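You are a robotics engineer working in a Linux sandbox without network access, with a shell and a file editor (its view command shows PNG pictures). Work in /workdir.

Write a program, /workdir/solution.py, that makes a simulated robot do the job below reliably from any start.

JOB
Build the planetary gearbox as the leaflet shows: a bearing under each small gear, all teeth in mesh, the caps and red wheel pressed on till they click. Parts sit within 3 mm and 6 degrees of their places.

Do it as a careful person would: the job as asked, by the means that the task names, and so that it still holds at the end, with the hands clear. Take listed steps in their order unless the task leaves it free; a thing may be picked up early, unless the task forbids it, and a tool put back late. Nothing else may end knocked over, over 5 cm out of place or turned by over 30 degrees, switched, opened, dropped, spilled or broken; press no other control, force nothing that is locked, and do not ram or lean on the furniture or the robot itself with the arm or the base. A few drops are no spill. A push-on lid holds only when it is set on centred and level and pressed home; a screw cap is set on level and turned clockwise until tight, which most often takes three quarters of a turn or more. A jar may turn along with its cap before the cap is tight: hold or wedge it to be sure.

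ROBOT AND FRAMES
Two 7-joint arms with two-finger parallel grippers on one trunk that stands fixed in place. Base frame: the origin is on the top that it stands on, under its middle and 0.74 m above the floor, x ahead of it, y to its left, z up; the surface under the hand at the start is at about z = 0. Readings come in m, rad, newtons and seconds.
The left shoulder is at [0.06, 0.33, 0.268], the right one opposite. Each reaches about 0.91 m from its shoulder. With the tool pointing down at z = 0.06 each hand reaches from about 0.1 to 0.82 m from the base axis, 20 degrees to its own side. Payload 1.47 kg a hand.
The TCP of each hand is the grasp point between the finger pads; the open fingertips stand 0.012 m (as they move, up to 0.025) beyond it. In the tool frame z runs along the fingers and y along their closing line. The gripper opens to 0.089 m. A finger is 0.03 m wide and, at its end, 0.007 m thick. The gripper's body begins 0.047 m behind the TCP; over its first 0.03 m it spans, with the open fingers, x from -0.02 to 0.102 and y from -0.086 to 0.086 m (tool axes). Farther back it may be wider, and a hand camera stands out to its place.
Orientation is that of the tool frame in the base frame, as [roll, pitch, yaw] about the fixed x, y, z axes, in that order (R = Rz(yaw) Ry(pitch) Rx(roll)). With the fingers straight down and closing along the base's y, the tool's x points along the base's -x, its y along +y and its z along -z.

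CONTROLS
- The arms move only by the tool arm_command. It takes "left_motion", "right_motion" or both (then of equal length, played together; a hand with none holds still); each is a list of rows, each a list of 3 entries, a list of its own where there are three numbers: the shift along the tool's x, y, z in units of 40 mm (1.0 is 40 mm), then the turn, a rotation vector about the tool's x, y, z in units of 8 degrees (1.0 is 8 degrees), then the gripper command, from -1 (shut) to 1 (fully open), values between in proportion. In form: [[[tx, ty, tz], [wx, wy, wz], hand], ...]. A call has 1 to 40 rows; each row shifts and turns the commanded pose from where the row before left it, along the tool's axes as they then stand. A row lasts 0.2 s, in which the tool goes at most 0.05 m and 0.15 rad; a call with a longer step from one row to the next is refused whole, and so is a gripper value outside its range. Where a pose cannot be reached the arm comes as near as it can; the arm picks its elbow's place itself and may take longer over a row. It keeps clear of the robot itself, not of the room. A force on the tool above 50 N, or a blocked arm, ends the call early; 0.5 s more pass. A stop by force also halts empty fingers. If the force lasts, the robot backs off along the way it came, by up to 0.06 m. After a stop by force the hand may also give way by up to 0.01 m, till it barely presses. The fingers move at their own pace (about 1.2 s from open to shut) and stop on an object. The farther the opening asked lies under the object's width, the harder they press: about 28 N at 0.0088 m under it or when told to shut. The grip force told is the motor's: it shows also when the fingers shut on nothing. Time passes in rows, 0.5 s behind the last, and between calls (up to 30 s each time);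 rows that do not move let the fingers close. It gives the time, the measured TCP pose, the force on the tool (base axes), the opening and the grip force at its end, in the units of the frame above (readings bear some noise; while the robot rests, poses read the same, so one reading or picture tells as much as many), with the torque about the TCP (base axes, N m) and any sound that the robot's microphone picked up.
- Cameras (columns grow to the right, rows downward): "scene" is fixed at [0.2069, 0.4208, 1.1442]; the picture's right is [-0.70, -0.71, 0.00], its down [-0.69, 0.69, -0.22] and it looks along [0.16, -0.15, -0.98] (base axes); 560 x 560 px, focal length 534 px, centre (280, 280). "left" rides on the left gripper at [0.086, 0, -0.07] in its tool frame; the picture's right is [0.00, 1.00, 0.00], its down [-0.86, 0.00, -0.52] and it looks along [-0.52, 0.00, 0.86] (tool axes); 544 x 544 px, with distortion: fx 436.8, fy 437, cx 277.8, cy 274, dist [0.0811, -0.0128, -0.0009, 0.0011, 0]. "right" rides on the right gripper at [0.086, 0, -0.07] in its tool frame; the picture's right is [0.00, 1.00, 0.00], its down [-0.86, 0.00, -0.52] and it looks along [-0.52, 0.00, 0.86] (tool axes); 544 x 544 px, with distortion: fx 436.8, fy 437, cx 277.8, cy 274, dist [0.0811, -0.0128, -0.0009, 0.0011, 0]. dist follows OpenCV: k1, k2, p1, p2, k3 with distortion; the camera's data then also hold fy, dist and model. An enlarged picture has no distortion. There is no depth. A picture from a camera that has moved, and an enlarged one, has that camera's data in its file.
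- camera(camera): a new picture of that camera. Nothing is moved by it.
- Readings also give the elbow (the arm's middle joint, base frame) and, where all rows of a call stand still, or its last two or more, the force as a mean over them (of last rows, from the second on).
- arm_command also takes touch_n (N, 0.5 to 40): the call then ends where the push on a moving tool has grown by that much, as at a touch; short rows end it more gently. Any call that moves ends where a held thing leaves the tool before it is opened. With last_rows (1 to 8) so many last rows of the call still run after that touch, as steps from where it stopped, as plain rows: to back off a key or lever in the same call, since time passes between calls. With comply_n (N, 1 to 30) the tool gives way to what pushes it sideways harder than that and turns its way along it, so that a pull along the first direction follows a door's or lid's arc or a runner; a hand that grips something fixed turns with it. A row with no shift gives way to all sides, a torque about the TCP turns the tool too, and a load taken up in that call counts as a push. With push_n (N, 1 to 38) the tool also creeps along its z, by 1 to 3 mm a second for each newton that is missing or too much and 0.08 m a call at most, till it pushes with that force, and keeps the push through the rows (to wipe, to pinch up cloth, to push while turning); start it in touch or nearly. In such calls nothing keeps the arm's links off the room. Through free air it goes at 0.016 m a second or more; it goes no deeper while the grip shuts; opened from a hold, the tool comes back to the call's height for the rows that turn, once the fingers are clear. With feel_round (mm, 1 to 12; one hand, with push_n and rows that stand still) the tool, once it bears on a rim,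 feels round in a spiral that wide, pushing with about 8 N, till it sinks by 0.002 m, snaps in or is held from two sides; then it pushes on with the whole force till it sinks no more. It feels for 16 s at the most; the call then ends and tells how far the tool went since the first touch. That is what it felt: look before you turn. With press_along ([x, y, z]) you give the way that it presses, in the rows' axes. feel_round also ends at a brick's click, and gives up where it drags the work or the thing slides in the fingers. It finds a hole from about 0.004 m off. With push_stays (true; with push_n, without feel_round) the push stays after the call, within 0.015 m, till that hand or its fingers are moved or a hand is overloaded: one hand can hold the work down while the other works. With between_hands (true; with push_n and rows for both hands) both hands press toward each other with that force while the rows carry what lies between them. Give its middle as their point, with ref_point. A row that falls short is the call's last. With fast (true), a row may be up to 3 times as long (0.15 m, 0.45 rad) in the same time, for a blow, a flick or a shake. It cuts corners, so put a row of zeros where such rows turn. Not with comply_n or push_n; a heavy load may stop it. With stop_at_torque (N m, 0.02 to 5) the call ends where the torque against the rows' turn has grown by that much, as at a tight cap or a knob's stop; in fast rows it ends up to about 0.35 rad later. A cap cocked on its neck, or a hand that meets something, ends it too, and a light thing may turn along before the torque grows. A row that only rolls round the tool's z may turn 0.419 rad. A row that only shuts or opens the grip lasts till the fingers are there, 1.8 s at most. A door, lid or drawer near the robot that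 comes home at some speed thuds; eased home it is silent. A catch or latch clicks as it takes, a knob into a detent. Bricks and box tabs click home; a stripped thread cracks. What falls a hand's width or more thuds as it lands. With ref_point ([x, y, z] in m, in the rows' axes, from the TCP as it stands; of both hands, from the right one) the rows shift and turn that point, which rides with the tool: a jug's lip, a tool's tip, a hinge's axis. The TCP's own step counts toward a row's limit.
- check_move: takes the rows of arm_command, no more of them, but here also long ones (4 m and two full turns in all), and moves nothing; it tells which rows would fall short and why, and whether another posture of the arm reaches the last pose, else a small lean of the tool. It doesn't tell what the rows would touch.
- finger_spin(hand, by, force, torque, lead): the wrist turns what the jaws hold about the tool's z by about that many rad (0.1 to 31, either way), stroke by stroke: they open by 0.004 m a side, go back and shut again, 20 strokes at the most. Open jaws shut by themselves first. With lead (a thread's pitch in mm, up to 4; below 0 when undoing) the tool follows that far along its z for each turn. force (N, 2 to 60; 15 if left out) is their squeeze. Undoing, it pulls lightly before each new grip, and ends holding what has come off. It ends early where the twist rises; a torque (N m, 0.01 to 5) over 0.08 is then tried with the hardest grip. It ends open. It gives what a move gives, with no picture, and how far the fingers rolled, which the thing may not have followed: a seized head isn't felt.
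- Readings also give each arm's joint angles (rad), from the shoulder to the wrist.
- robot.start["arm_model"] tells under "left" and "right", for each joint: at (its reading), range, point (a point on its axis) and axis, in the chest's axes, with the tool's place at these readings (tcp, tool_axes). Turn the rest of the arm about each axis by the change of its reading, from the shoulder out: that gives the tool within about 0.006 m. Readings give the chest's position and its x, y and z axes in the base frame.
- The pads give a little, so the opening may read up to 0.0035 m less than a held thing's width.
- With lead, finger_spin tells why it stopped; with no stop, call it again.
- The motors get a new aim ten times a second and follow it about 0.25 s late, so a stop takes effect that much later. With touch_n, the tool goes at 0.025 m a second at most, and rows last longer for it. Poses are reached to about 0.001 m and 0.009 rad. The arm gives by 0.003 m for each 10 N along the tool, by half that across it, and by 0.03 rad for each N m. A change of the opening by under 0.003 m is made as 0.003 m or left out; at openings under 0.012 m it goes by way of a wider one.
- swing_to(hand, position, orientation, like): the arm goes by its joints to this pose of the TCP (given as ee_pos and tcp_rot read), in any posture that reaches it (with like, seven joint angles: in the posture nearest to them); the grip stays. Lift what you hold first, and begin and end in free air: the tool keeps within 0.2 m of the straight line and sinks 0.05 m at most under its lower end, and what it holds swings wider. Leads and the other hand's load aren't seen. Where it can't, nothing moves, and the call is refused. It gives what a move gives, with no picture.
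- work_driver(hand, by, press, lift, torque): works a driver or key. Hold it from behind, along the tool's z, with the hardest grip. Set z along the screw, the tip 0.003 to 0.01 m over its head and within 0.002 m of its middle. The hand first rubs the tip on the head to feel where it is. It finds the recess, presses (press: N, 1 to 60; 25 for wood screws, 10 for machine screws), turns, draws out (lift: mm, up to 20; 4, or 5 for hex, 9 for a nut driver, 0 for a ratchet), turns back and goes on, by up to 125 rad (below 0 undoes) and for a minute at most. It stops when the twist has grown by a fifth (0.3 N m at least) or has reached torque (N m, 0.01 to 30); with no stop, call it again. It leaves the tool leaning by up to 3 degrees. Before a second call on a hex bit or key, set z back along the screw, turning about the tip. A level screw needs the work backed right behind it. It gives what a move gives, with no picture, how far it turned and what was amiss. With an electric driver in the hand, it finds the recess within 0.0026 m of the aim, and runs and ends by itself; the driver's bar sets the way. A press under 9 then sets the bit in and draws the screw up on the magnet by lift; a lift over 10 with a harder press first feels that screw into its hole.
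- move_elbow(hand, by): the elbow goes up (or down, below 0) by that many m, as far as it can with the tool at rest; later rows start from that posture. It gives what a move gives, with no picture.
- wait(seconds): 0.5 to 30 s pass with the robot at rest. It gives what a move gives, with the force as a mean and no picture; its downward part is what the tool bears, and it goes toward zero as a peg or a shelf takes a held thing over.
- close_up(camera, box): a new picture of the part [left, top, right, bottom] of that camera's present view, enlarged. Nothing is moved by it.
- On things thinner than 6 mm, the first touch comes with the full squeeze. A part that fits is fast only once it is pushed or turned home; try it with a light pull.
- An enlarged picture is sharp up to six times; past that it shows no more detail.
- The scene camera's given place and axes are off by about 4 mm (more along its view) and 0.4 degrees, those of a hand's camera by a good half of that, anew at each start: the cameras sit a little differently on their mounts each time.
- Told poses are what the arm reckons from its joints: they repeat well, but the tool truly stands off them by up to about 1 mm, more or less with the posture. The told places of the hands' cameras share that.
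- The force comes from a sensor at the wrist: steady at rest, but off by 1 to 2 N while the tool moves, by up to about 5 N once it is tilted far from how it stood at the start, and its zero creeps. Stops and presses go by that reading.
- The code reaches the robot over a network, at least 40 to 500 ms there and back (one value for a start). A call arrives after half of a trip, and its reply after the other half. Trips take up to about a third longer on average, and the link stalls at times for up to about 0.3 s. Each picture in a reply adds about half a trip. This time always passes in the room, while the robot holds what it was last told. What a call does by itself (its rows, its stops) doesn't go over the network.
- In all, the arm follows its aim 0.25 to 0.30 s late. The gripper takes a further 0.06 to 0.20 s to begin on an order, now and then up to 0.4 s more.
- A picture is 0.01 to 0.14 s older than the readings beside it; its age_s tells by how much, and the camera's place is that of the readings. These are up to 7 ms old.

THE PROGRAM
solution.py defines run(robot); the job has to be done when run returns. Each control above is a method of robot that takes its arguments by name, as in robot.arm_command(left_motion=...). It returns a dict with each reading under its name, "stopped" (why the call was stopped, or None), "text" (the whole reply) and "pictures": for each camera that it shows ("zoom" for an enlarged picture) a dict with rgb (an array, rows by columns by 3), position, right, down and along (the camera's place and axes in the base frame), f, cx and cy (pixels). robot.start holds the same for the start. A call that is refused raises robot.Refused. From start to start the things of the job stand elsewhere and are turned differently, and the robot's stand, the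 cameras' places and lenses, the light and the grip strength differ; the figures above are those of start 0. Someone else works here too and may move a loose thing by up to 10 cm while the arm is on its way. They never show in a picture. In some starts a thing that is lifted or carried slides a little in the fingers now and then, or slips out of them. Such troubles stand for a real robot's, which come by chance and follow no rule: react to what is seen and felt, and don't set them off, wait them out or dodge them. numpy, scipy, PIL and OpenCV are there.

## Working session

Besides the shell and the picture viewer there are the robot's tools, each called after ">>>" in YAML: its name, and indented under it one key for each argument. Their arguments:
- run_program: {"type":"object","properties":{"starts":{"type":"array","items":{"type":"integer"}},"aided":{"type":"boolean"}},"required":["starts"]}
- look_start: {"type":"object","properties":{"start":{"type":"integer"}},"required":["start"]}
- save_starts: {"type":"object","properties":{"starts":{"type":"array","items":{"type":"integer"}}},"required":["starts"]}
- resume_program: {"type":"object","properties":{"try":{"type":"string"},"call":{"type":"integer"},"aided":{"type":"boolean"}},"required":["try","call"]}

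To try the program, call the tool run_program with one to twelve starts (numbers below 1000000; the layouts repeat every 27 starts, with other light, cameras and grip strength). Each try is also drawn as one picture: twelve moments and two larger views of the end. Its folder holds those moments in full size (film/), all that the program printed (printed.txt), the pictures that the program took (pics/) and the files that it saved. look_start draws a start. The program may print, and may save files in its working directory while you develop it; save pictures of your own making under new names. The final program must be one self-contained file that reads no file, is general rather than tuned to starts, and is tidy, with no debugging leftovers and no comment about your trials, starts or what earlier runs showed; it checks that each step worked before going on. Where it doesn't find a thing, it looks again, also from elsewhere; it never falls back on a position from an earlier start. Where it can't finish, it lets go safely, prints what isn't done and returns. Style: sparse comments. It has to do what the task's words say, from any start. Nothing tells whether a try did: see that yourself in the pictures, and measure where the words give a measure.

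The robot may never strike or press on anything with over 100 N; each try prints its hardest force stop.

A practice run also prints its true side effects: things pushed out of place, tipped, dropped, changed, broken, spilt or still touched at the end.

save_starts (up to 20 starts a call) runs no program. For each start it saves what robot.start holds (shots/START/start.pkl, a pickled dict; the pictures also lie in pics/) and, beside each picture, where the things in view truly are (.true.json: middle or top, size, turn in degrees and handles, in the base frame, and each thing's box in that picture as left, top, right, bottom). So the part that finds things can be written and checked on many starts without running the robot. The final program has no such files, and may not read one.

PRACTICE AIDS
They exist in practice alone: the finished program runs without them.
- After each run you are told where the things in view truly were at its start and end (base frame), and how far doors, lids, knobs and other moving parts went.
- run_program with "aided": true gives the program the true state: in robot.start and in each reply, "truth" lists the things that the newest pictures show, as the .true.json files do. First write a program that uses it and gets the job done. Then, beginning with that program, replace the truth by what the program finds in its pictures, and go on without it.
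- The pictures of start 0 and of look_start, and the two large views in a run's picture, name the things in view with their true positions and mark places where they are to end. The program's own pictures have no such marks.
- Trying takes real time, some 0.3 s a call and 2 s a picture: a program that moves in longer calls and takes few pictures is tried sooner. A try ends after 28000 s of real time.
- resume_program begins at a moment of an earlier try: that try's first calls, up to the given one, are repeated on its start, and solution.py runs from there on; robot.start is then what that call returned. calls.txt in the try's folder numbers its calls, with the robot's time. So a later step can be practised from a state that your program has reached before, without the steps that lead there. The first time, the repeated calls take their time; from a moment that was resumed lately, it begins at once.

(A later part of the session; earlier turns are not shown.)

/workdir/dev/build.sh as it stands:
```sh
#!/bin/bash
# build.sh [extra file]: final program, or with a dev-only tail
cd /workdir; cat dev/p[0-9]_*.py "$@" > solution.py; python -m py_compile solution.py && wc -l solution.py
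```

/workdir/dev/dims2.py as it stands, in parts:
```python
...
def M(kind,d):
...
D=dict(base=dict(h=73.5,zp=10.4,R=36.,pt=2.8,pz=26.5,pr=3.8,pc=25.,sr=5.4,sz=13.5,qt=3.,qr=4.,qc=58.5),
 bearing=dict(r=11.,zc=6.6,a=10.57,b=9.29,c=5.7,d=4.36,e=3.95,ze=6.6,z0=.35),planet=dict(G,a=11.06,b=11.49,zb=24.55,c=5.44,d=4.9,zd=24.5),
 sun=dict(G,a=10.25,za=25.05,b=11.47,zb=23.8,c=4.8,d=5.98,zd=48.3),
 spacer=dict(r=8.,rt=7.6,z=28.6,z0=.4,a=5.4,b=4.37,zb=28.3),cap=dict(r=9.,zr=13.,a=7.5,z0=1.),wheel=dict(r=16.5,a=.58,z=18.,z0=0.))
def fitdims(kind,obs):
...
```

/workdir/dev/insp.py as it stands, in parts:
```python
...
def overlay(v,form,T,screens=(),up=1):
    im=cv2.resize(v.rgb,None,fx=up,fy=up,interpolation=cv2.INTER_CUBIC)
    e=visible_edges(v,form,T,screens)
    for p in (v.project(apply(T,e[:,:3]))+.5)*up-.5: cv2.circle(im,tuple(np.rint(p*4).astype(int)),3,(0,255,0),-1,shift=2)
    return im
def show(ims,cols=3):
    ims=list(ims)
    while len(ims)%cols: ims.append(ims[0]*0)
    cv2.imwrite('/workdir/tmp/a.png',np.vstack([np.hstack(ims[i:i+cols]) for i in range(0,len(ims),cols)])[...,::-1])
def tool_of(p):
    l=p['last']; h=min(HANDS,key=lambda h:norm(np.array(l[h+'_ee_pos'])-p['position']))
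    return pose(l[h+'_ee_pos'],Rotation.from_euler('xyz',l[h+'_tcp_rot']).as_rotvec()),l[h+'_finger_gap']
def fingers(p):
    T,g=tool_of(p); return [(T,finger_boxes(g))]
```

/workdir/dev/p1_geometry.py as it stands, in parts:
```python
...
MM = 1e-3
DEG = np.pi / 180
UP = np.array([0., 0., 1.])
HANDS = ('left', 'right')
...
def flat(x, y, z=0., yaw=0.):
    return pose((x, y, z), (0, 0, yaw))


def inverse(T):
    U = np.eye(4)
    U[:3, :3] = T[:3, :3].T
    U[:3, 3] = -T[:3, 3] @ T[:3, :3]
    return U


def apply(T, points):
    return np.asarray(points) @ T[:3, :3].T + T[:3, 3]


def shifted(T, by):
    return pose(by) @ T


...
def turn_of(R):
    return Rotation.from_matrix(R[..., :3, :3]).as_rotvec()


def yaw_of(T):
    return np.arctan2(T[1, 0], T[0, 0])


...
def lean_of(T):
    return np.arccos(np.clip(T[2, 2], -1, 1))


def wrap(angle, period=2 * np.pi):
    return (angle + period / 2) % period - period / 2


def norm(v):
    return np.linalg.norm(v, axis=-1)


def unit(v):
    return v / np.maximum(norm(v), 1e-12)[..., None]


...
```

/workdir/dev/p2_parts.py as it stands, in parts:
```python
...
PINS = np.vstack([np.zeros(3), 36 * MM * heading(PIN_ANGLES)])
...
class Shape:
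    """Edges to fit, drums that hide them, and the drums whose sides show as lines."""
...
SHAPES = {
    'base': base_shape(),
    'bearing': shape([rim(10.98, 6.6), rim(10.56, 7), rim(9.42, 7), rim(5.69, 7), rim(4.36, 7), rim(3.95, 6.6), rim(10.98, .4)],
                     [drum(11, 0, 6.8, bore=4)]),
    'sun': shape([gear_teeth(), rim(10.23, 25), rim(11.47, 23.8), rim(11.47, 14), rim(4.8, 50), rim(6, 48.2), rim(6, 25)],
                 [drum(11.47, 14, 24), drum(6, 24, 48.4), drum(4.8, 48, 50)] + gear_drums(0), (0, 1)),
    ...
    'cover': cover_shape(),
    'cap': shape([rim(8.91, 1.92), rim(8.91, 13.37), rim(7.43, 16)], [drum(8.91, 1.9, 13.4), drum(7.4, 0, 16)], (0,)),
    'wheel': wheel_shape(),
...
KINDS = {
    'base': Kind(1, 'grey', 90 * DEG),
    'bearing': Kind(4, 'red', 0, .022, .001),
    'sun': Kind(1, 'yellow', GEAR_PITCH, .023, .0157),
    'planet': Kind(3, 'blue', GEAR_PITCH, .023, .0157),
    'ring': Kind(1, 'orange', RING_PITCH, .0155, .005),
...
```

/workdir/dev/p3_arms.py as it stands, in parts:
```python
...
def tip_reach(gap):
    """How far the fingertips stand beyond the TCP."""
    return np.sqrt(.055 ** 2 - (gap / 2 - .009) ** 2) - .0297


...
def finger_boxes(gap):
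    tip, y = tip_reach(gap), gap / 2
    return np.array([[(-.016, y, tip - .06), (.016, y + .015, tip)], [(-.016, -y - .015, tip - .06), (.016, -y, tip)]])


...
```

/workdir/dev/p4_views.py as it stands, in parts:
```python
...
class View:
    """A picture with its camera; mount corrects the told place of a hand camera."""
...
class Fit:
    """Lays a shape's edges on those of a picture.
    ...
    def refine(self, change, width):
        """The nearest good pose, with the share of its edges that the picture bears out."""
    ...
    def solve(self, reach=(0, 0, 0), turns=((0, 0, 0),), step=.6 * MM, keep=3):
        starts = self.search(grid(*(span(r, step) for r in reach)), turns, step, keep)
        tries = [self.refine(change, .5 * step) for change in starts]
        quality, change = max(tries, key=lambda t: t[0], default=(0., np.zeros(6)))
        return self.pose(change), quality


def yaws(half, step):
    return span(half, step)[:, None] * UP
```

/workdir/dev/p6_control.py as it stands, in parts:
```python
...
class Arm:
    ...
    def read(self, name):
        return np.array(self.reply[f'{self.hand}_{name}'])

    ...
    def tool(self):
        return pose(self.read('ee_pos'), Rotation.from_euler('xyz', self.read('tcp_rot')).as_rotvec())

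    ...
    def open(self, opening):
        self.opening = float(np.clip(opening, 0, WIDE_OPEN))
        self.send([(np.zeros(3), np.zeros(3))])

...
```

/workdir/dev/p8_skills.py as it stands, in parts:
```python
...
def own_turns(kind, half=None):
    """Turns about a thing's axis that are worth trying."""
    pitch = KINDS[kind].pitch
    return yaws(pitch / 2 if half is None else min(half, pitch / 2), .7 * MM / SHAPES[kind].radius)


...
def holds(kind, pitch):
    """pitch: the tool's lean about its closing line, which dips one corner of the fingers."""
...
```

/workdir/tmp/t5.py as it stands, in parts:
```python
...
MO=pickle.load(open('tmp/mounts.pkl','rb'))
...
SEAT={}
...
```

View /workdir/tmp/a.png

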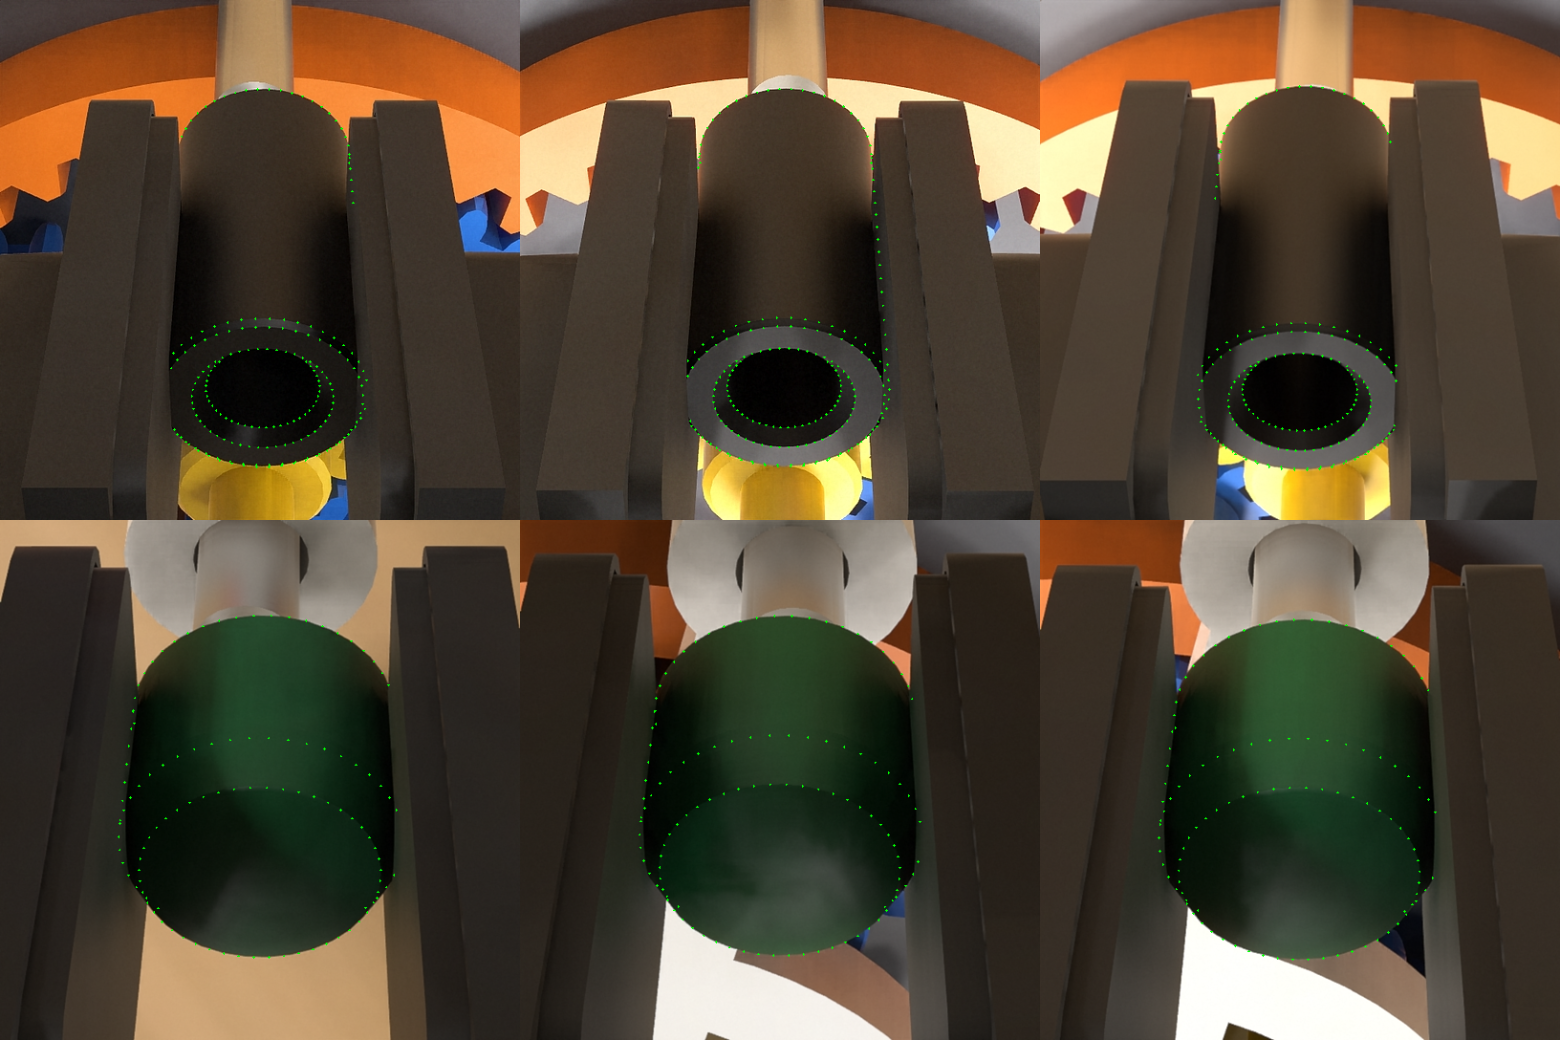

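```bash
cd /workdir && sed -i "s/shape(\[rim(8.91, 1.92), rim(8.91, 13.37), rim(7.43, 16)\]/shape([rim(8.91, 1.92), rim(7.43, 16)]/" dev/p2_parts.py && dev/build.sh dev/e_log.py; grep -v wander runs/011_start13/log.txt | tail -8 | cut -c1-420; grep -h "heard" runs/011_start2*/log.txt | sed 's/.*heard/heard/' | cut -c1-200 | head -5; grep -v wander runs/011_start21/log.txt | grep -v "plan\|down\|closed\|measured\|in hand" | cut -c1-130 | sed -n 30,75p
```

```text
1609 solution.py
[174 370s p55] TROUBLE the right arm cannot go there: it found no way there; nothing moved
[174 370s p55] ---- planet 2
[174 370s p55] plan right [49.56,156.74,12.40] False pitch 0.00
[176 374s p55] TROUBLE the right arm cannot go there: it found no way there; nothing moved
[176 374s p55] ---- planet 3
[176 374s p55] plan right [49.56,156.74,12.40] False pitch 0.00
[178 377s p55] TROUBLE the right arm cannot go there: it found no way there; nothing moved
[178 377s p55] end 380
heard: snap', 'stops so far: 1, the hardest at 52 N', "stopped in row 15 (right hand): the force on the tool changed by as much as was asked; the commanded pose now lies on the row's line, as far alon
heard: snap', 'stops so far: 1, the hardest at 52 N', "stopped in row 12 (right hand): the force on the tool changed by as much as was asked; the commanded pose now lies on the row's line, as far alon
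heard: snap', 'stops so far: 1, the hardest at 50 N', "stopped in row 14 (right hand): the force on the tool changed by as much as was asked; the commanded pose now lies on the row's line, as far alon
heard: snap', 'stops so far: 1, the hardest at 50 N', "stopped in row 19 (right hand): the force on the tool changed by as much as was asked; the commanded pose now lies on the row's line, as far alon
[106 226s p36] lowered stopped in row 14  [0.56,-1.10,3.33] [-0.40,0.40,-0.50]
[108 229s p37] JAM pushed [0.76,-1.00,-0.37] [-2.90,1.70,7.40] [-0.02,0.04,0.02]
[109 230s p37] JAM pushed [0.86,-1.00,-0.47] [-2.90,1.70,7.20] [-0.01,0.02,0.01]
[110 231s p37] JAM pushed [0.86,-1.00,-0.47] [-2.80,1.70,7.10] [-0.01,0.02,0.02]
[114 237s p39] seated [-0.08,0.27,-0.35] [-0.07,-0.00,-5.34] q 0.85
[124 254s p42] base [0.00,-0.42,-0.03] [-0.91,-1.52,0.97] q 0.86
[127 264s p43] lowered stopped in row 17  [0.12,-0.31,-0.82] [-0.10,0.40,0.70]
[130 268s p44] seated [0.26,0.34,-0.37] [-0.02,-0.06,-7.24] q 0.85
[140 287s p47] base [0.23,0.31,0.35] [-1.36,0.44,0.73] q 0.84
[143 294s p48] lowered stopped in row 11  [0.57,0.23,9.31] [-0.40,0.80,1.20]
[145 298s p49] JAM pushed [0.77,0.83,8.41] [-0.60,0.90,1.40] [-0.05,-0.03,0.00]
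[146 300s p49] JAM pushed [0.57,0.43,8.31] [-0.40,0.80,1.20] [-0.02,-0.02,0.00]
[147 302s p49] JAM pushed [0.57,0.53,8.21] [-0.80,0.70,1.30] [-0.02,-0.03,-0.01]
[151 306s p51] seated [-0.18,-0.00,-0.81] [0.31,0.19,5.13] q 0.70
[175 351s p57] base [0.15,-0.03,-0.15] [1.31,1.21,-2.28] q 0.84
[178 358s p58] lowered stopped in row 11  [-0.51,0.19,7.87] [-2.40,-1.00,1.10]
[180 361s p59] JAM pushed [-0.61,0.19,6.37] [-2.30,-0.60,1.40] [-0.07,0.02,0.01]
[181 363s p59] JAM pushed [-0.61,-0.11,6.37] [-1.80,0.40,1.20] [-0.08,0.00,0.01]
[182 365s p59] JAM pushed [-0.61,-0.31,6.47] [-1.00,0.30,0.40] [-0.10,0.01,-0.01]
[186 369s p61] seated [-0.03,-0.30,-0.39] [-0.14,-0.02,3.61] q 0.68
[186 369s p61] ---- ring 0
[196 387s p64] base [-0.18,-0.01,-0.05] [-0.64,-0.05,2.22] q 0.79
[199 393s p65] lowered stopped in row 8 ( [0.55,-0.12,16.10] [-0.90,0.80,0.70]
[201 396s p66] JAM pushed [1.05,-0.22,15.10] [-0.50,0.50,0.10] [-0.07,-0.02,0.01]
[202 398s p66] JAM pushed [0.65,-0.42,14.80] [-0.80,0.60,0.40] [-0.06,0.00,-0.01]
[203 400s p66] JAM pushed [0.75,-0.32,14.70] [-0.40,0.60,0.70] [-0.03,-0.12,0.02]
[207 405s p68] seated [0.36,-1.19,0.62] [0.80,0.64,-0.01] q 0.45
[207 405s p68] ---- spacer 0
[218 428s p71] base [0.30,-0.37,0.40] [0.65,0.81,2.98] q 0.60
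[221 434s p72] lowered stopped in row 10  [0.06,-0.07,45.69] [0.30,-0.10,-0.30]
[223 438s p73] JAM pushed [0.36,-0.87,35.79] [0.10,-1.00,0.30] [0.10,0.06,-0.02]
[224 441s p73] JAM pushed [0.26,-0.87,35.59] [-0.10,-0.90,0.10] [0.13,0.06,-0.01]
[225 443s p73] JAM pushed [0.36,-0.77,35.49] [0.00,-0.60,0.20] [0.12,0.03,-0.01]
[229 447s p75] seated [-0.46,-1.15,0.02] [-0.35,0.05,0.00] q 0.72
[229 447s p75] ---- spacer 0
[239 465s p78] base [0.27,0.25,-0.64] [0.30,-1.89,-0.63] q 0.84
[242 471s p79] lowered stopped in row 11  [-0.56,0.44,45.99] [0.00,-0.10,0.00]
[244 476s p80] JAM pushed [-1.16,0.74,35.29] [-1.20,-0.60,-0.30] [0.03,0.01,0.01]
[245 485s p80] JAM pushed [-0.96,0.54,-1.11] [-2.00,-2.70,5.30] [0.02,0.06,-0.01]
[246 486s p80] JAM pushed [-0.96,0.64,-1.11] [-2.00,-2.80,5.10] [0.04,0.06,-0.01]
[250 490s p82] seated [0.34,-0.02,0.82] [-0.34,0.47,0.00] q 0.79
[250 490s p82] ---- spacer 0
[261 512s p85] base [-0.46,0.77,0.26] [-1.71,3.49,-0.11] q 0.86
[264 518s p86] lowered stopped in row 11  [0.68,-1.35,43.64] [0.30,-0.70,-0.40]
[267 530s p87] JAM pushed [0.38,-1.35,-1.36] [-0.60,-3.00,3.30] [0.07,0.08,0.00]
[268 531s p87] JAM pushed [0.38,-1.35,-1.36] [-0.60,-2.90,3.30] [0.07,0.08,-0.01]
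```

```bash
cd /workdir && cat > tmp/t6.py <<'E'
exec(open('/workdir/tmp/t5.py').read().split("ims=[]")[0])
ims=[]
for run,kind,ns in (('011_start21','sun',(35,36,37,38)),('011_start21','planet',(47,48,49,50,57,58,59,60)),('011_start22','planet',(56,57,58,59))):
    for n in ns:
        p=pic(run,n); h=min(HANDS,key=lambda h:norm(np.array(p['last'][h+'_ee_pos'])-p['position']))
        v=View(p,MO[run,h]); tool=v.told@inverse(SEAT[run,h]); g=tool_of(p)[1]
        L=inverse(holds(kind,0)[0].tool); sc=[(tool,finger_boxes(g))]
        f=Fit(v,SHAPES[kind],tool@L,(.005,.7*MM,.005,.01,.05,.2),sc,tool[:3,:3],apply(tool,(tip_reach(g)-.003)*UP))
        T,q=f.solve((.002,.6*MM,.002),own_turns(kind))
        print(run,h[0],kind,n,(inverse(tool)@T-L)[:3,3]/MM,turn_of(inverse(tool)@T@inverse(L))/DEG,round(q,2),g)
        if n in (37,38,49,50,59,60) and run[-1]=='1': ims.append(cv2.resize(overlay(v,SHAPES[kind],T,sc),(520,520)))
show(ims)
E
python tmp/t6.py
```

```text
011_start21 l sun 35 [-1.09  0.02  0.53] [-0.07 -0.21  0.53] 0.79 0.0221
011_start21 l sun 36 [-0.67 -0.04  0.38] [-0.03  0.07  0.54] 0.78 0.0221
011_start21 l sun 37 [-2.79 -0.37  0.11] [ 0.63 -5.33  4.88] 0.75 0.0216
011_start21 l sun 38 [-2.87 -0.25 -0.09] [ 0.29 -5.52  4.98] 0.76 0.0216
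011_start21 l planet 47 [-2.15 -0.08  1.62] [ 0.02 -0.69  0.02] 0.8 0.0221
011_start21 l planet 48 [-1.61 -0.1   1.12] [ 0.04 -0.67  0.21] 0.84 0.0221
011_start21 l planet 49 [-0.02  0.02  1.32] [-0.63  5.48 -4.97] 0.73 0.0216
011_start21 l planet 50 [ 0.33 -0.03  1.31] [-0.48  7.06 -5.02] 0.74 0.0216
011_start21 l planet 57 [-2.49 -0.1   1.81] [ 0.09 -1.05 -0.02] 0.77 0.0221
011_start21 l planet 58 [-1.72 -0.15  1.21] [ 0.21 -0.68  0.1 ] 0.8 0.0221
011_start21 l planet 59 [ 0.03 -0.    1.28] [-0.75  5.74 -8.69] 0.76 0.0213
011_start21 l planet 60 [0.15 0.04 0.97] [0.07 5.63 8.18] 0.78 0.0213
011_start22 r planet 56 [-1.89  0.14  0.57] [-0.04 -0.81  0.05] 0.83 0.0221
011_start22 r planet 57 [-1.25  0.12  0.16] [ 0.02 -0.35  0.17] 0.85 0.0221
011_start22 r planet 58 [-1.79  0.1   0.19] [ 0.2  -1.7   0.85] 0.86 0.0221
011_start22 r planet 59 [-1.75  0.13  0.17] [ 0.14 -1.56  0.89] 0.86 0.0221
```

View /workdir/tmp/a.png

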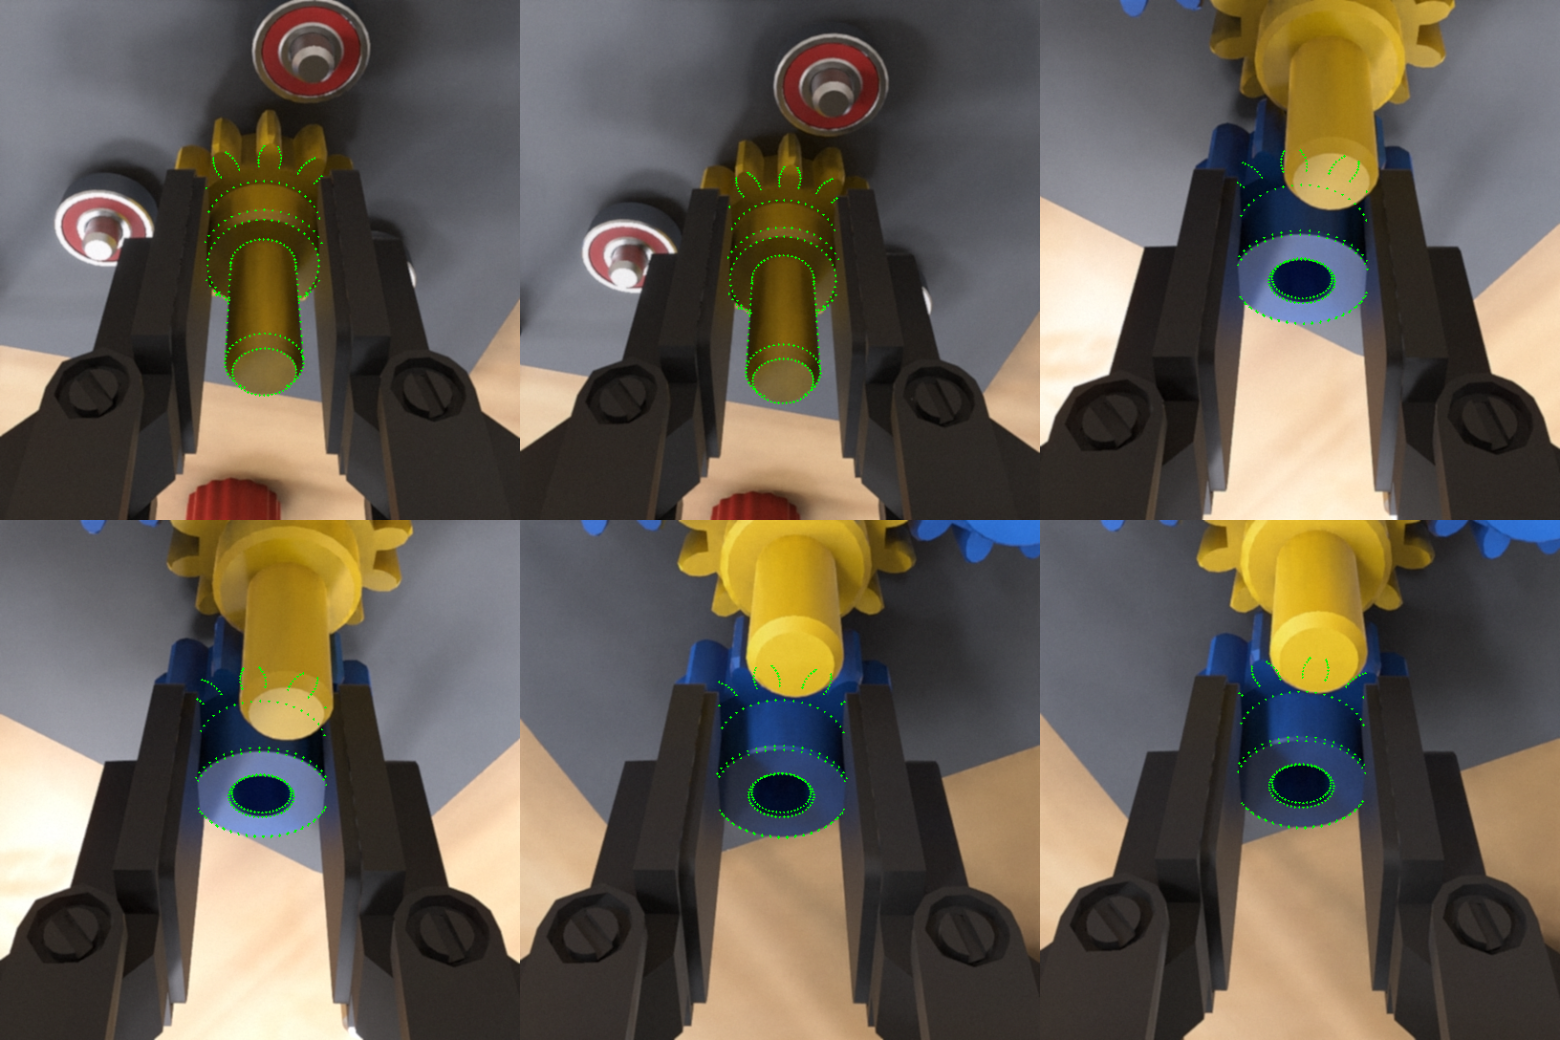

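```bash
cd /workdir && cat > tmp/t7.py <<'E'
exec(open('/workdir/tmp/t5.py').read().split("ims=[]")[0])
ims=[];R={}
for d in DS:
    if d['phase'] in('hand','wide') and (d['run'],d['hand']) in SEAT and d['kind'] in sys.argv[1:]:
        kind=d['kind']; p=pic(d['run'],d['n']); v=View(p,MO[d['run'],d['hand']]); tool=v.told@inverse(SEAT[d['run'],d['hand']]); g=tool_of(p)[1]
        L=inverse(holds(kind,0)[0].tool)
        if lean_of(tool@L)>.1: continue
        row=[]
        S=SHAPES[kind]
        for inf,form in ((0,S),(.002,S),(.002,Shape(S.edges[norm(S.edges[:,:2])<.012],S.drums,S.sides))):
            sc=[(tool,finger_boxes(g-inf))]
            f=Fit(v,form,tool@L,(.005,.7*MM,.005,.01,.05,.05 if KINDS[kind].pitch else 1e-6),sc,tool[:3,:3],apply(tool,(tip_reach(g)-.003)*UP))
            T,q=f.solve((.0018,0,.0018),yaws(0,1))
            row+=[*((inverse(tool)@T-L)[[0,2],3]/MM),turn_of(inverse(tool)@T@inverse(L))[1]/DEG]
        print(d['run'][-2:],d['hand'][0],kind,d['n'],d['phase'],np.array(row),round(q,2))
        R.setdefault((kind,d['phase']),[]).append(row)
        if d['phase']=='hand':
            im=overlay(v,S,T,sc,2); ims.append(cv2.resize(np.clip(im.astype(int)*2,0,255).astype(np.uint8),(780,780)))
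for k,r in R.items(): print(k,np.mean(r,0))
show([ims[1],ims[5]],2)
E
python tmp/t7.py planet sun
```

```text
22 l sun 41 wide [-0.69  1.02 -0.25 -0.58  0.93 -0.26 -0.49  0.88 -0.21] 0.81
22 l sun 42 hand [-0.48  0.98 -0.05 -0.43  0.92 -0.08 -0.4   0.91 -0.06] 0.8
22 l planet 46 wide [-1.5   0.83 -0.9  -1.15  0.57 -0.67 -1.35  0.7  -0.82] 0.85
22 l planet 47 hand [-0.89  0.33 -0.64 -0.88  0.32 -0.64 -1.05  0.45 -0.75] 0.91
22 l planet 51 wide [-1.11  0.53 -0.57 -1.21  0.6  -0.63 -1.48  0.81 -0.77] 0.86
22 l planet 52 hand [-0.79  0.29 -0.43 -0.76  0.27 -0.41 -0.91  0.38 -0.48] 0.91
22 r planet 56 wide [-1.88  0.57 -0.78 -1.71  0.45 -0.65 -1.99  0.66 -0.76] 0.83
22 r planet 57 hand [-1.25  0.16 -0.36 -1.07  0.02 -0.26 -1.34  0.22 -0.41] 0.89
21 l sun 35 wide [-1.09  0.56 -0.17 -1.11  0.46 -0.35 -1.37  0.57 -0.49] 0.79
21 l sun 36 hand [-0.67  0.37  0.06 -0.66  0.3  -0.02 -0.6   0.32  0.07] 0.78
21 l planet 42 wide [-1.91  0.75 -0.73 -1.54  0.42 -0.52 -1.77  0.63 -0.54] 0.81
21 l planet 43 hand [-1.33  0.28 -0.57 -1.28  0.23 -0.56 -1.49  0.39 -0.68] 0.87
21 l planet 47 wide [-2.17  1.61 -0.75 -1.91  1.41 -0.56 -1.97  1.51 -0.39] 0.81
21 l planet 48 hand [-1.6   1.12 -0.66 -1.46  1.   -0.58 -1.64  1.14 -0.68] 0.9
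21 l planet 57 wide [-2.49  1.81 -1.06 -2.4   1.74 -0.99 -2.53  1.84 -1.08] 0.78
21 l planet 58 hand [-1.7   1.2  -0.66 -1.58  1.1  -0.6  -1.82  1.29 -0.73] 0.84
('sun', 'wide') [-0.89  0.79 -0.21 -0.85  0.69 -0.3  -0.93  0.73 -0.35]
('sun', 'hand') [-0.58  0.67  0.01 -0.55  0.61 -0.05 -0.5   0.61  0.01]
('planet', 'wide') [-1.85  1.02 -0.8  -1.65  0.87 -0.67 -1.85  1.03 -0.73]
('planet', 'hand') [-1.26  0.56 -0.55 -1.17  0.49 -0.51 -1.38  0.65 -0.62]
```

View /workdir/tmp/a.png

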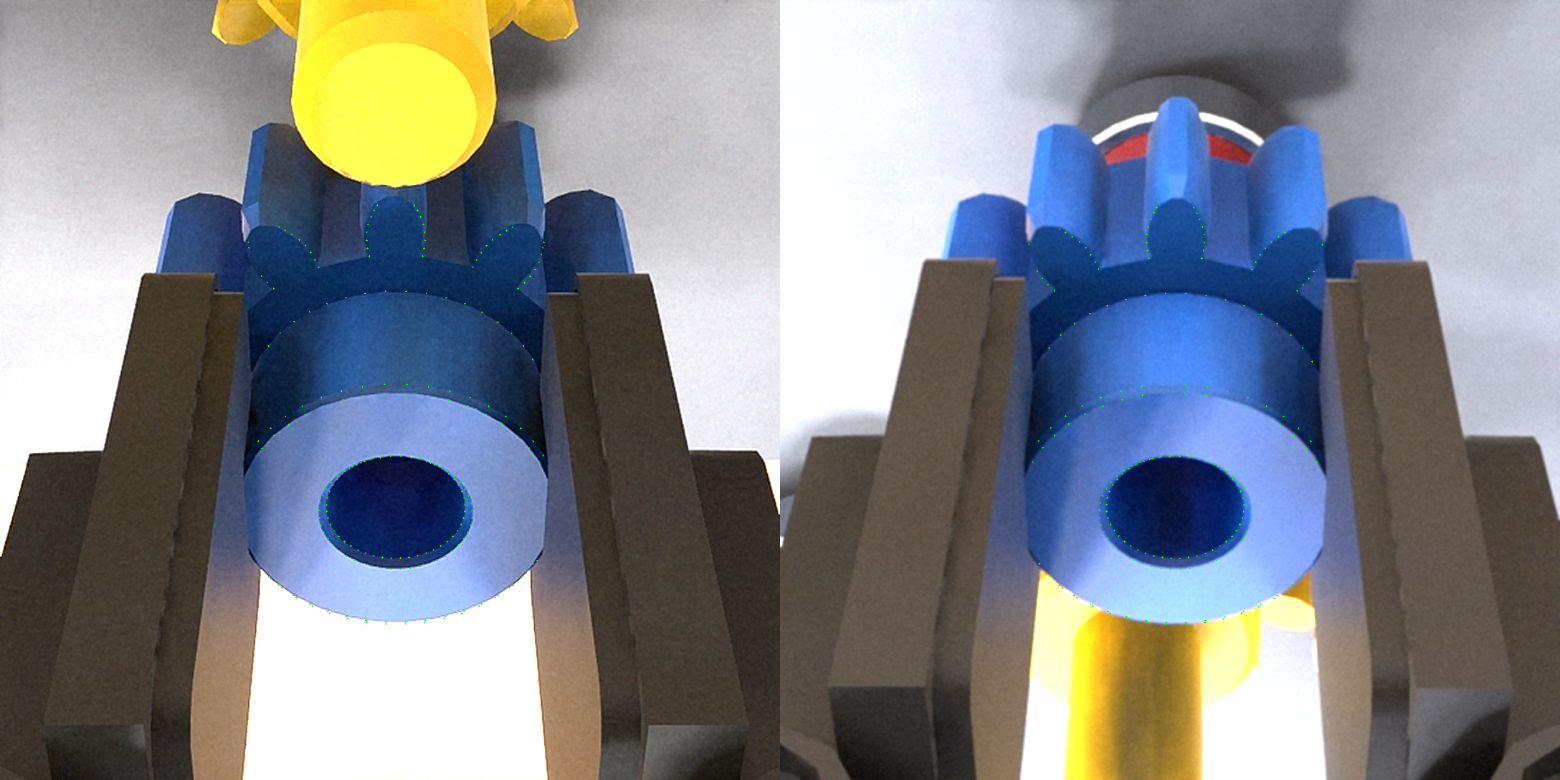

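```bash
cd /workdir && cat > tmp/t8.py <<'E'
exec(open('/workdir/tmp/t5.py').read().split("ims=[]")[0])
D['planet'].update(ta=1.86,a=11.11,b=11.47,zb=24.45,c=5.43,d=4.95,zd=24.34,zt=13.9); D['cap'].update(r=8.91,a=7.43,z0=1.92)
for kind in sys.argv[1:]:
    obs=[];info=[]
    for d in DS:
        if d['kind']!=kind or (d['run'],d['hand']) not in SEAT: continue
        p=pic(d['run'],d['n']); v=View(p,MO[d['run'],d['hand']]); spin=.1 if KINDS[kind].pitch else 1e-6
        if d['phase']=='table':
            sp=(.004,.004,.05*MM,.001,.001,spin)
            T,q=Fit(v,SHAPES[kind],d['T'],sp).solve((.0012,.0012,0))
            TT=flat(*T[:2,3],d['T'][2,3],yaw_of(T)); obs.append((v,TT,sp,()))
            info.append(None)
        if d['phase']=='hand':
            tool=v.told@inverse(SEAT[d['run'],d['hand']]); g=tool_of(p)[1]; L=inverse(holds(kind,0)[0].tool)
            if lean_of(tool@L)>.1: continue
            sc=[(tool,finger_boxes(g-.002))]
            T,q=Fit(v,SHAPES[kind],tool@L,(.005,.7*MM,.005,.01,.05,spin),sc,tool[:3,:3]).solve((.0018,0,.0018))
            mid=SHAPES[kind].height/2*UP; dm=apply(T,mid)-apply(tool@L,mid); ray=unit(apply(T,mid)-v.eye)
            G=shifted(tool@L,dm-ray*(dm@ray))
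            print('ray',(dm@ray/MM).round(2),end=' ')
            obs.append((v,G,(.1*MM,.1*MM,.1*MM,.001,.001,spin),sc)); info.append(1)
    print()
    d,Ts=fitdims(kind,obs)
    for (v,G,sp,sc),i in zip(obs,info):
        f=Fit(v,M(kind,d),G,(.005,.005,.005,.03,.03,sp[5]),sc); q,c=f.refine(np.zeros(6),.2*MM)
        print('hand' if i else 'table',round(c[:3]@unit(G[:3,3]-v.eye)/MM,2),round(norm(c[3:5])/DEG,1),end=' | ')
    print()
E
(python tmp/t8.py planet > tmp/o1 &  python tmp/t8.py sun bearing wheel > tmp/o2; wait); cat tmp/o1 tmp/o2
```

```text
ray 0.72 ray 0.65 ray 0.69 ray 0.93 ray 1.63 ray 1.83 
planet {'ta': 1.87, 'tb': 2.09, 'tc': 2.08, 'td': 1.64, 'te': 1.21, 'zt': 14.01, 'a': 11.08, 'b': 11.46, 'zb': 24.53, 'c': 5.43, 'd': 4.94, 'zd': 24.43} q [0.93 0.87 0.92 0.88 0.93 0.88 0.84 0.85 0.85 0.82 0.83 0.83 0.78]
  z [-0.   -0.08 -0.   -0.1   0.02 -0.12  0.01 -0.14  0.01 -0.24  0.03  0.02 -0.24]
table 0.01 0.1 | hand 0.58 0.6 | table 0.01 0.2 | hand 0.5 0.4 | table -0.47 0.3 | hand 0.56 0.3 | table -0.32 0.2 | hand 0.77 0.6 | table -0.28 0.2 | hand 1.5 0.6 | table -0.71 0.2 | table -0.67 0.2 | hand 1.63 0.6 | 
ray 0.93 ray 0.67 
sun {'ta': 1.88, 'tb': 2.08, 'tc': 2.09, 'td': 1.62, 'te': 1.15, 'zt': 14.21, 'a': 10.21, 'za': 25.17, 'b': 11.42, 'zb': 23.93, 'c': 4.78, 'd': 5.98, 'zd': 48.31} q [0.92 0.75 0.87 0.76]
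  z [ 0.01 -0.19  0.02 -0.12]
table -0.3 0.2 | hand 0.52 0.2 | table -0.38 0.1 | hand 0.22 0.0 | 
ray -0.71 ray 0.39 ray -0.21 ray 0.06 ray -1.24 ray -0.71 ray -0.52 ray -0.43 
bearing {'r': 10.99, 'zc': 6.58, 'a': 10.57, 'b': 9.43, 'c': 5.7, 'd': 4.36, 'e': 3.96, 'ze': 6.54, 'z0': 0.36} q [0.95 0.89 0.96 0.91 0.95 0.92 0.94 0.92 0.9  0.82 0.89 0.89 0.9  0.91 0.87 0.89]
  z [-0.03  0.26  0.01 -0.16 -0.03  0.06 -0.07 -0.08 -0.    0.37 -0.03  0.18 -0.04  0.19 -0.04  0.1 ]
table 0.29 0.1 | hand -0.51 0.4 | table -0.02 0.2 | hand 0.57 0.2 | table 0.22 0.3 | hand -0.04 0.2 | table 0.56 0.2 | hand 0.25 0.2 | table 0.1 0.2 | hand -1.02 0.3 | table 0.25 0.1 | hand -0.5 0.0 | table 0.33 0.1 | hand -0.32 0.3 | table 0.32 0.3 | hand -0.23 0.2 | 
ray -2.59 ray -1.21 
wheel {'r': 16.4, 'a': 0.58, 'z': 18.06, 'z0': -0.0} q [0.93 0.91 0.89 0.29]
  z [-0.03  0.27 -0.01 -0.1 ]
table 0.16 0.1 | hand 0.16 0.6 | table 0.06 0.1 | hand -0.6 0.3 | 
```

```bash
cd /workdir && cat > tmp/t9.py <<'E'
exec(open('/workdir/tmp/t5.py').read().split("ims=[]")[0])
run='011_start21'; ims=[]
B=flat(.378,.187,0,-135*DEG)
for n in (42,47,57,64):
    p=pic(run,n); h=min(HANDS,key=lambda h:norm(np.array(p['last'][h+'_ee_pos'])-p['position'])); v=View(p,MO[run,h])
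    t=[t for t in p['truth'] if 'base' in t['name']][0]
    B,q=Fit(v,SHAPES['base'],flat(*t['centre'][:2],0,t['yaw']*DEG),(.003,.003,.002,.003,.003,.03),fingers(p)).solve((.002,.002,0),yaws(.02,.01),MM)
    print(n,'base',B[:3,3]/MM,yaw_of(B)/DEG,round(q,2))
    for i,pin in enumerate(PINS):
        kind='planet' if i else 'sun'
        T,q=Fit(v,SHAPES[kind],B@flat(*pin[:2],.014),(.0005,.0005,.001,.01,.01,.3),fingers(p)).solve((0,0,0),own_turns(kind))
        print('   ',kind,(inverse(B)@T)[:3,3]/MM-pin/MM,wrap(yaw_of(inverse(B)@T),30*DEG)/DEG,round(q,2))
    print('   ',[(t['name'][:3],t['centre'][2],round(wrap(t['yaw']-yaw_of(B)/DEG,30))) for t in p['truth'] if 'gear ' in t['name']+' ' and norm(np.array(t['centre'][:2])-B[:2,3])<.05])
for n in (39,43,44,51,61,64): ims.append(cv2.resize(pic(run,n)['rgb'],(520,520)))
show(ims)
E
python tmp/t9.py; grep -v wander runs/011_start21/log.txt | grep "p3[3-9]\]\|p4[0-4]\]" | cut -c1-130
```

```text
42 base [380.97 186.62  -0.21] -135.2288639564081 0.76
    sun [-0.52  0.01 14.42] 9.228985273229139 0.43
    planet [-0.13  0.07 13.91] -11.29546197050982 0.47
    planet [-0.01  0.15 12.91] -13.084520629847013 0.47
    planet [-0.13 -0.24 15.  ] 12.031398880214944 0.54
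    [('sun', 0.039, 10), ('pla', 0.098, 5)]
47 base [380.99 186.22   0.17] -135.19261253607803 0.67
    sun [-0.18 -0.03 13.93] -11.55593023501942 0.79
    planet [-0.14  0.08 13.64] -2.332468128452113 0.85
    planet [ 0.43 -0.16 13.09] -5.76582372059417 0.31
    planet [ 0.47  0.34 13.32] -7.046218647385751 0.33
    [('sun', 0.039, -11), ('pla', 0.027, -2), ('pla', 0.097, 5)]
57 base [380.9  186.17   0.01] -135.28697313131624 0.66
    sun [ 0.25 -0.03 14.02] -12.941783709309195 0.81
    planet [-0.11  0.35 13.64] -1.8462855678562469 0.84
    planet [-0.09 -0.2  13.56] -4.375508358573909 0.85
    planet [-0.1   0.15 13.79] 6.9776217457982135 0.26
    [('sun', 0.039, -13), ('pla', 0.097, 5), ('pla', 0.027, -2), ('pla', 0.027, -4)]
64 base [380.94 186.41  -0.09] -135.22675646712835 0.46
    sun [-0.33  0.18 14.01] -9.32791855056884 0.78
    planet [-0.19  0.42 13.86] -5.401624248399598 0.84
    planet [-0.03 -0.16 14.13] -5.2830117214182835 0.26
    planet [ 0.2  -0.14 14.11] -6.564904247140177 0.86
    [('sun', 0.039, -9), ('pla', 0.027, -7), ('pla', 0.027, -5), ('pla', 0.027, -5), ('rin', 0.092, 7)]
[97 203s p34] measured sun [484.65,108.78,24.76] yaw -13.39 lean 0.16 q 0.86
[99 211s p34] down None 0.14 [-0.30,0.50,-0.10]
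[100 213s p34] closed 22.10 27.80 [-0.20,0.60,0.10]
[103 218s p35] base [-0.42,0.55,-0.14] [1.08,1.21,1.29] q 0.86
[103 218s p35] in hand [-1.22,-0.03,1.05] [-0.03,0.32,0.75] q 0.80
[105 222s p36] in hand [0.42,0.03,-0.37] [-0.08,0.03,-0.33] q 0.78
[106 226s p36] lowered stopped in row 14  [0.56,-1.10,3.33] [-0.40,0.40,-0.50]
[108 229s p37] JAM pushed [0.76,-1.00,-0.37] [-2.90,1.70,7.40] [-0.02,0.04,0.02]
[109 230s p37] JAM pushed [0.86,-1.00,-0.47] [-2.90,1.70,7.20] [-0.01,0.02,0.01]
[110 231s p37] JAM pushed [0.86,-1.00,-0.47] [-2.80,1.70,7.10] [-0.01,0.02,0.02]
[114 237s p39] seated [-0.08,0.27,-0.35] [-0.07,-0.00,-5.34] q 0.85
[114 237s p39] ---- planet 0
[114 237s p39] plan left [424.61,354.03,12.40] False pitch 0.00
[118 241s p41] measured planet [424.00,355.12,12.27] yaw -3.61 lean 0.26 q 0.83
[120 248s p41] down None -0.62 [-0.20,0.40,0.10]
[121 250s p41] closed 22.10 28.40 [-0.30,0.30,0.30]
[124 254s p42] base [0.00,-0.42,-0.03] [-0.91,-1.52,0.97] q 0.86
[124 254s p42] in hand [-1.55,-0.17,0.98] [-0.04,0.39,0.74] q 0.82
[126 259s p43] in hand [0.11,0.06,-0.49] [-0.03,-1.03,-0.34] q 0.80
[127 264s p43] lowered stopped in row 17  [0.12,-0.31,-0.82] [-0.10,0.40,0.70]
[130 268s p44] seated [0.26,0.34,-0.37] [-0.02,-0.06,-7.24] q 0.85
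[130 268s p44] ---- planet 0
[130 268s p44] plan left [581.85,569.14,12.40] False pitch 0.00
```

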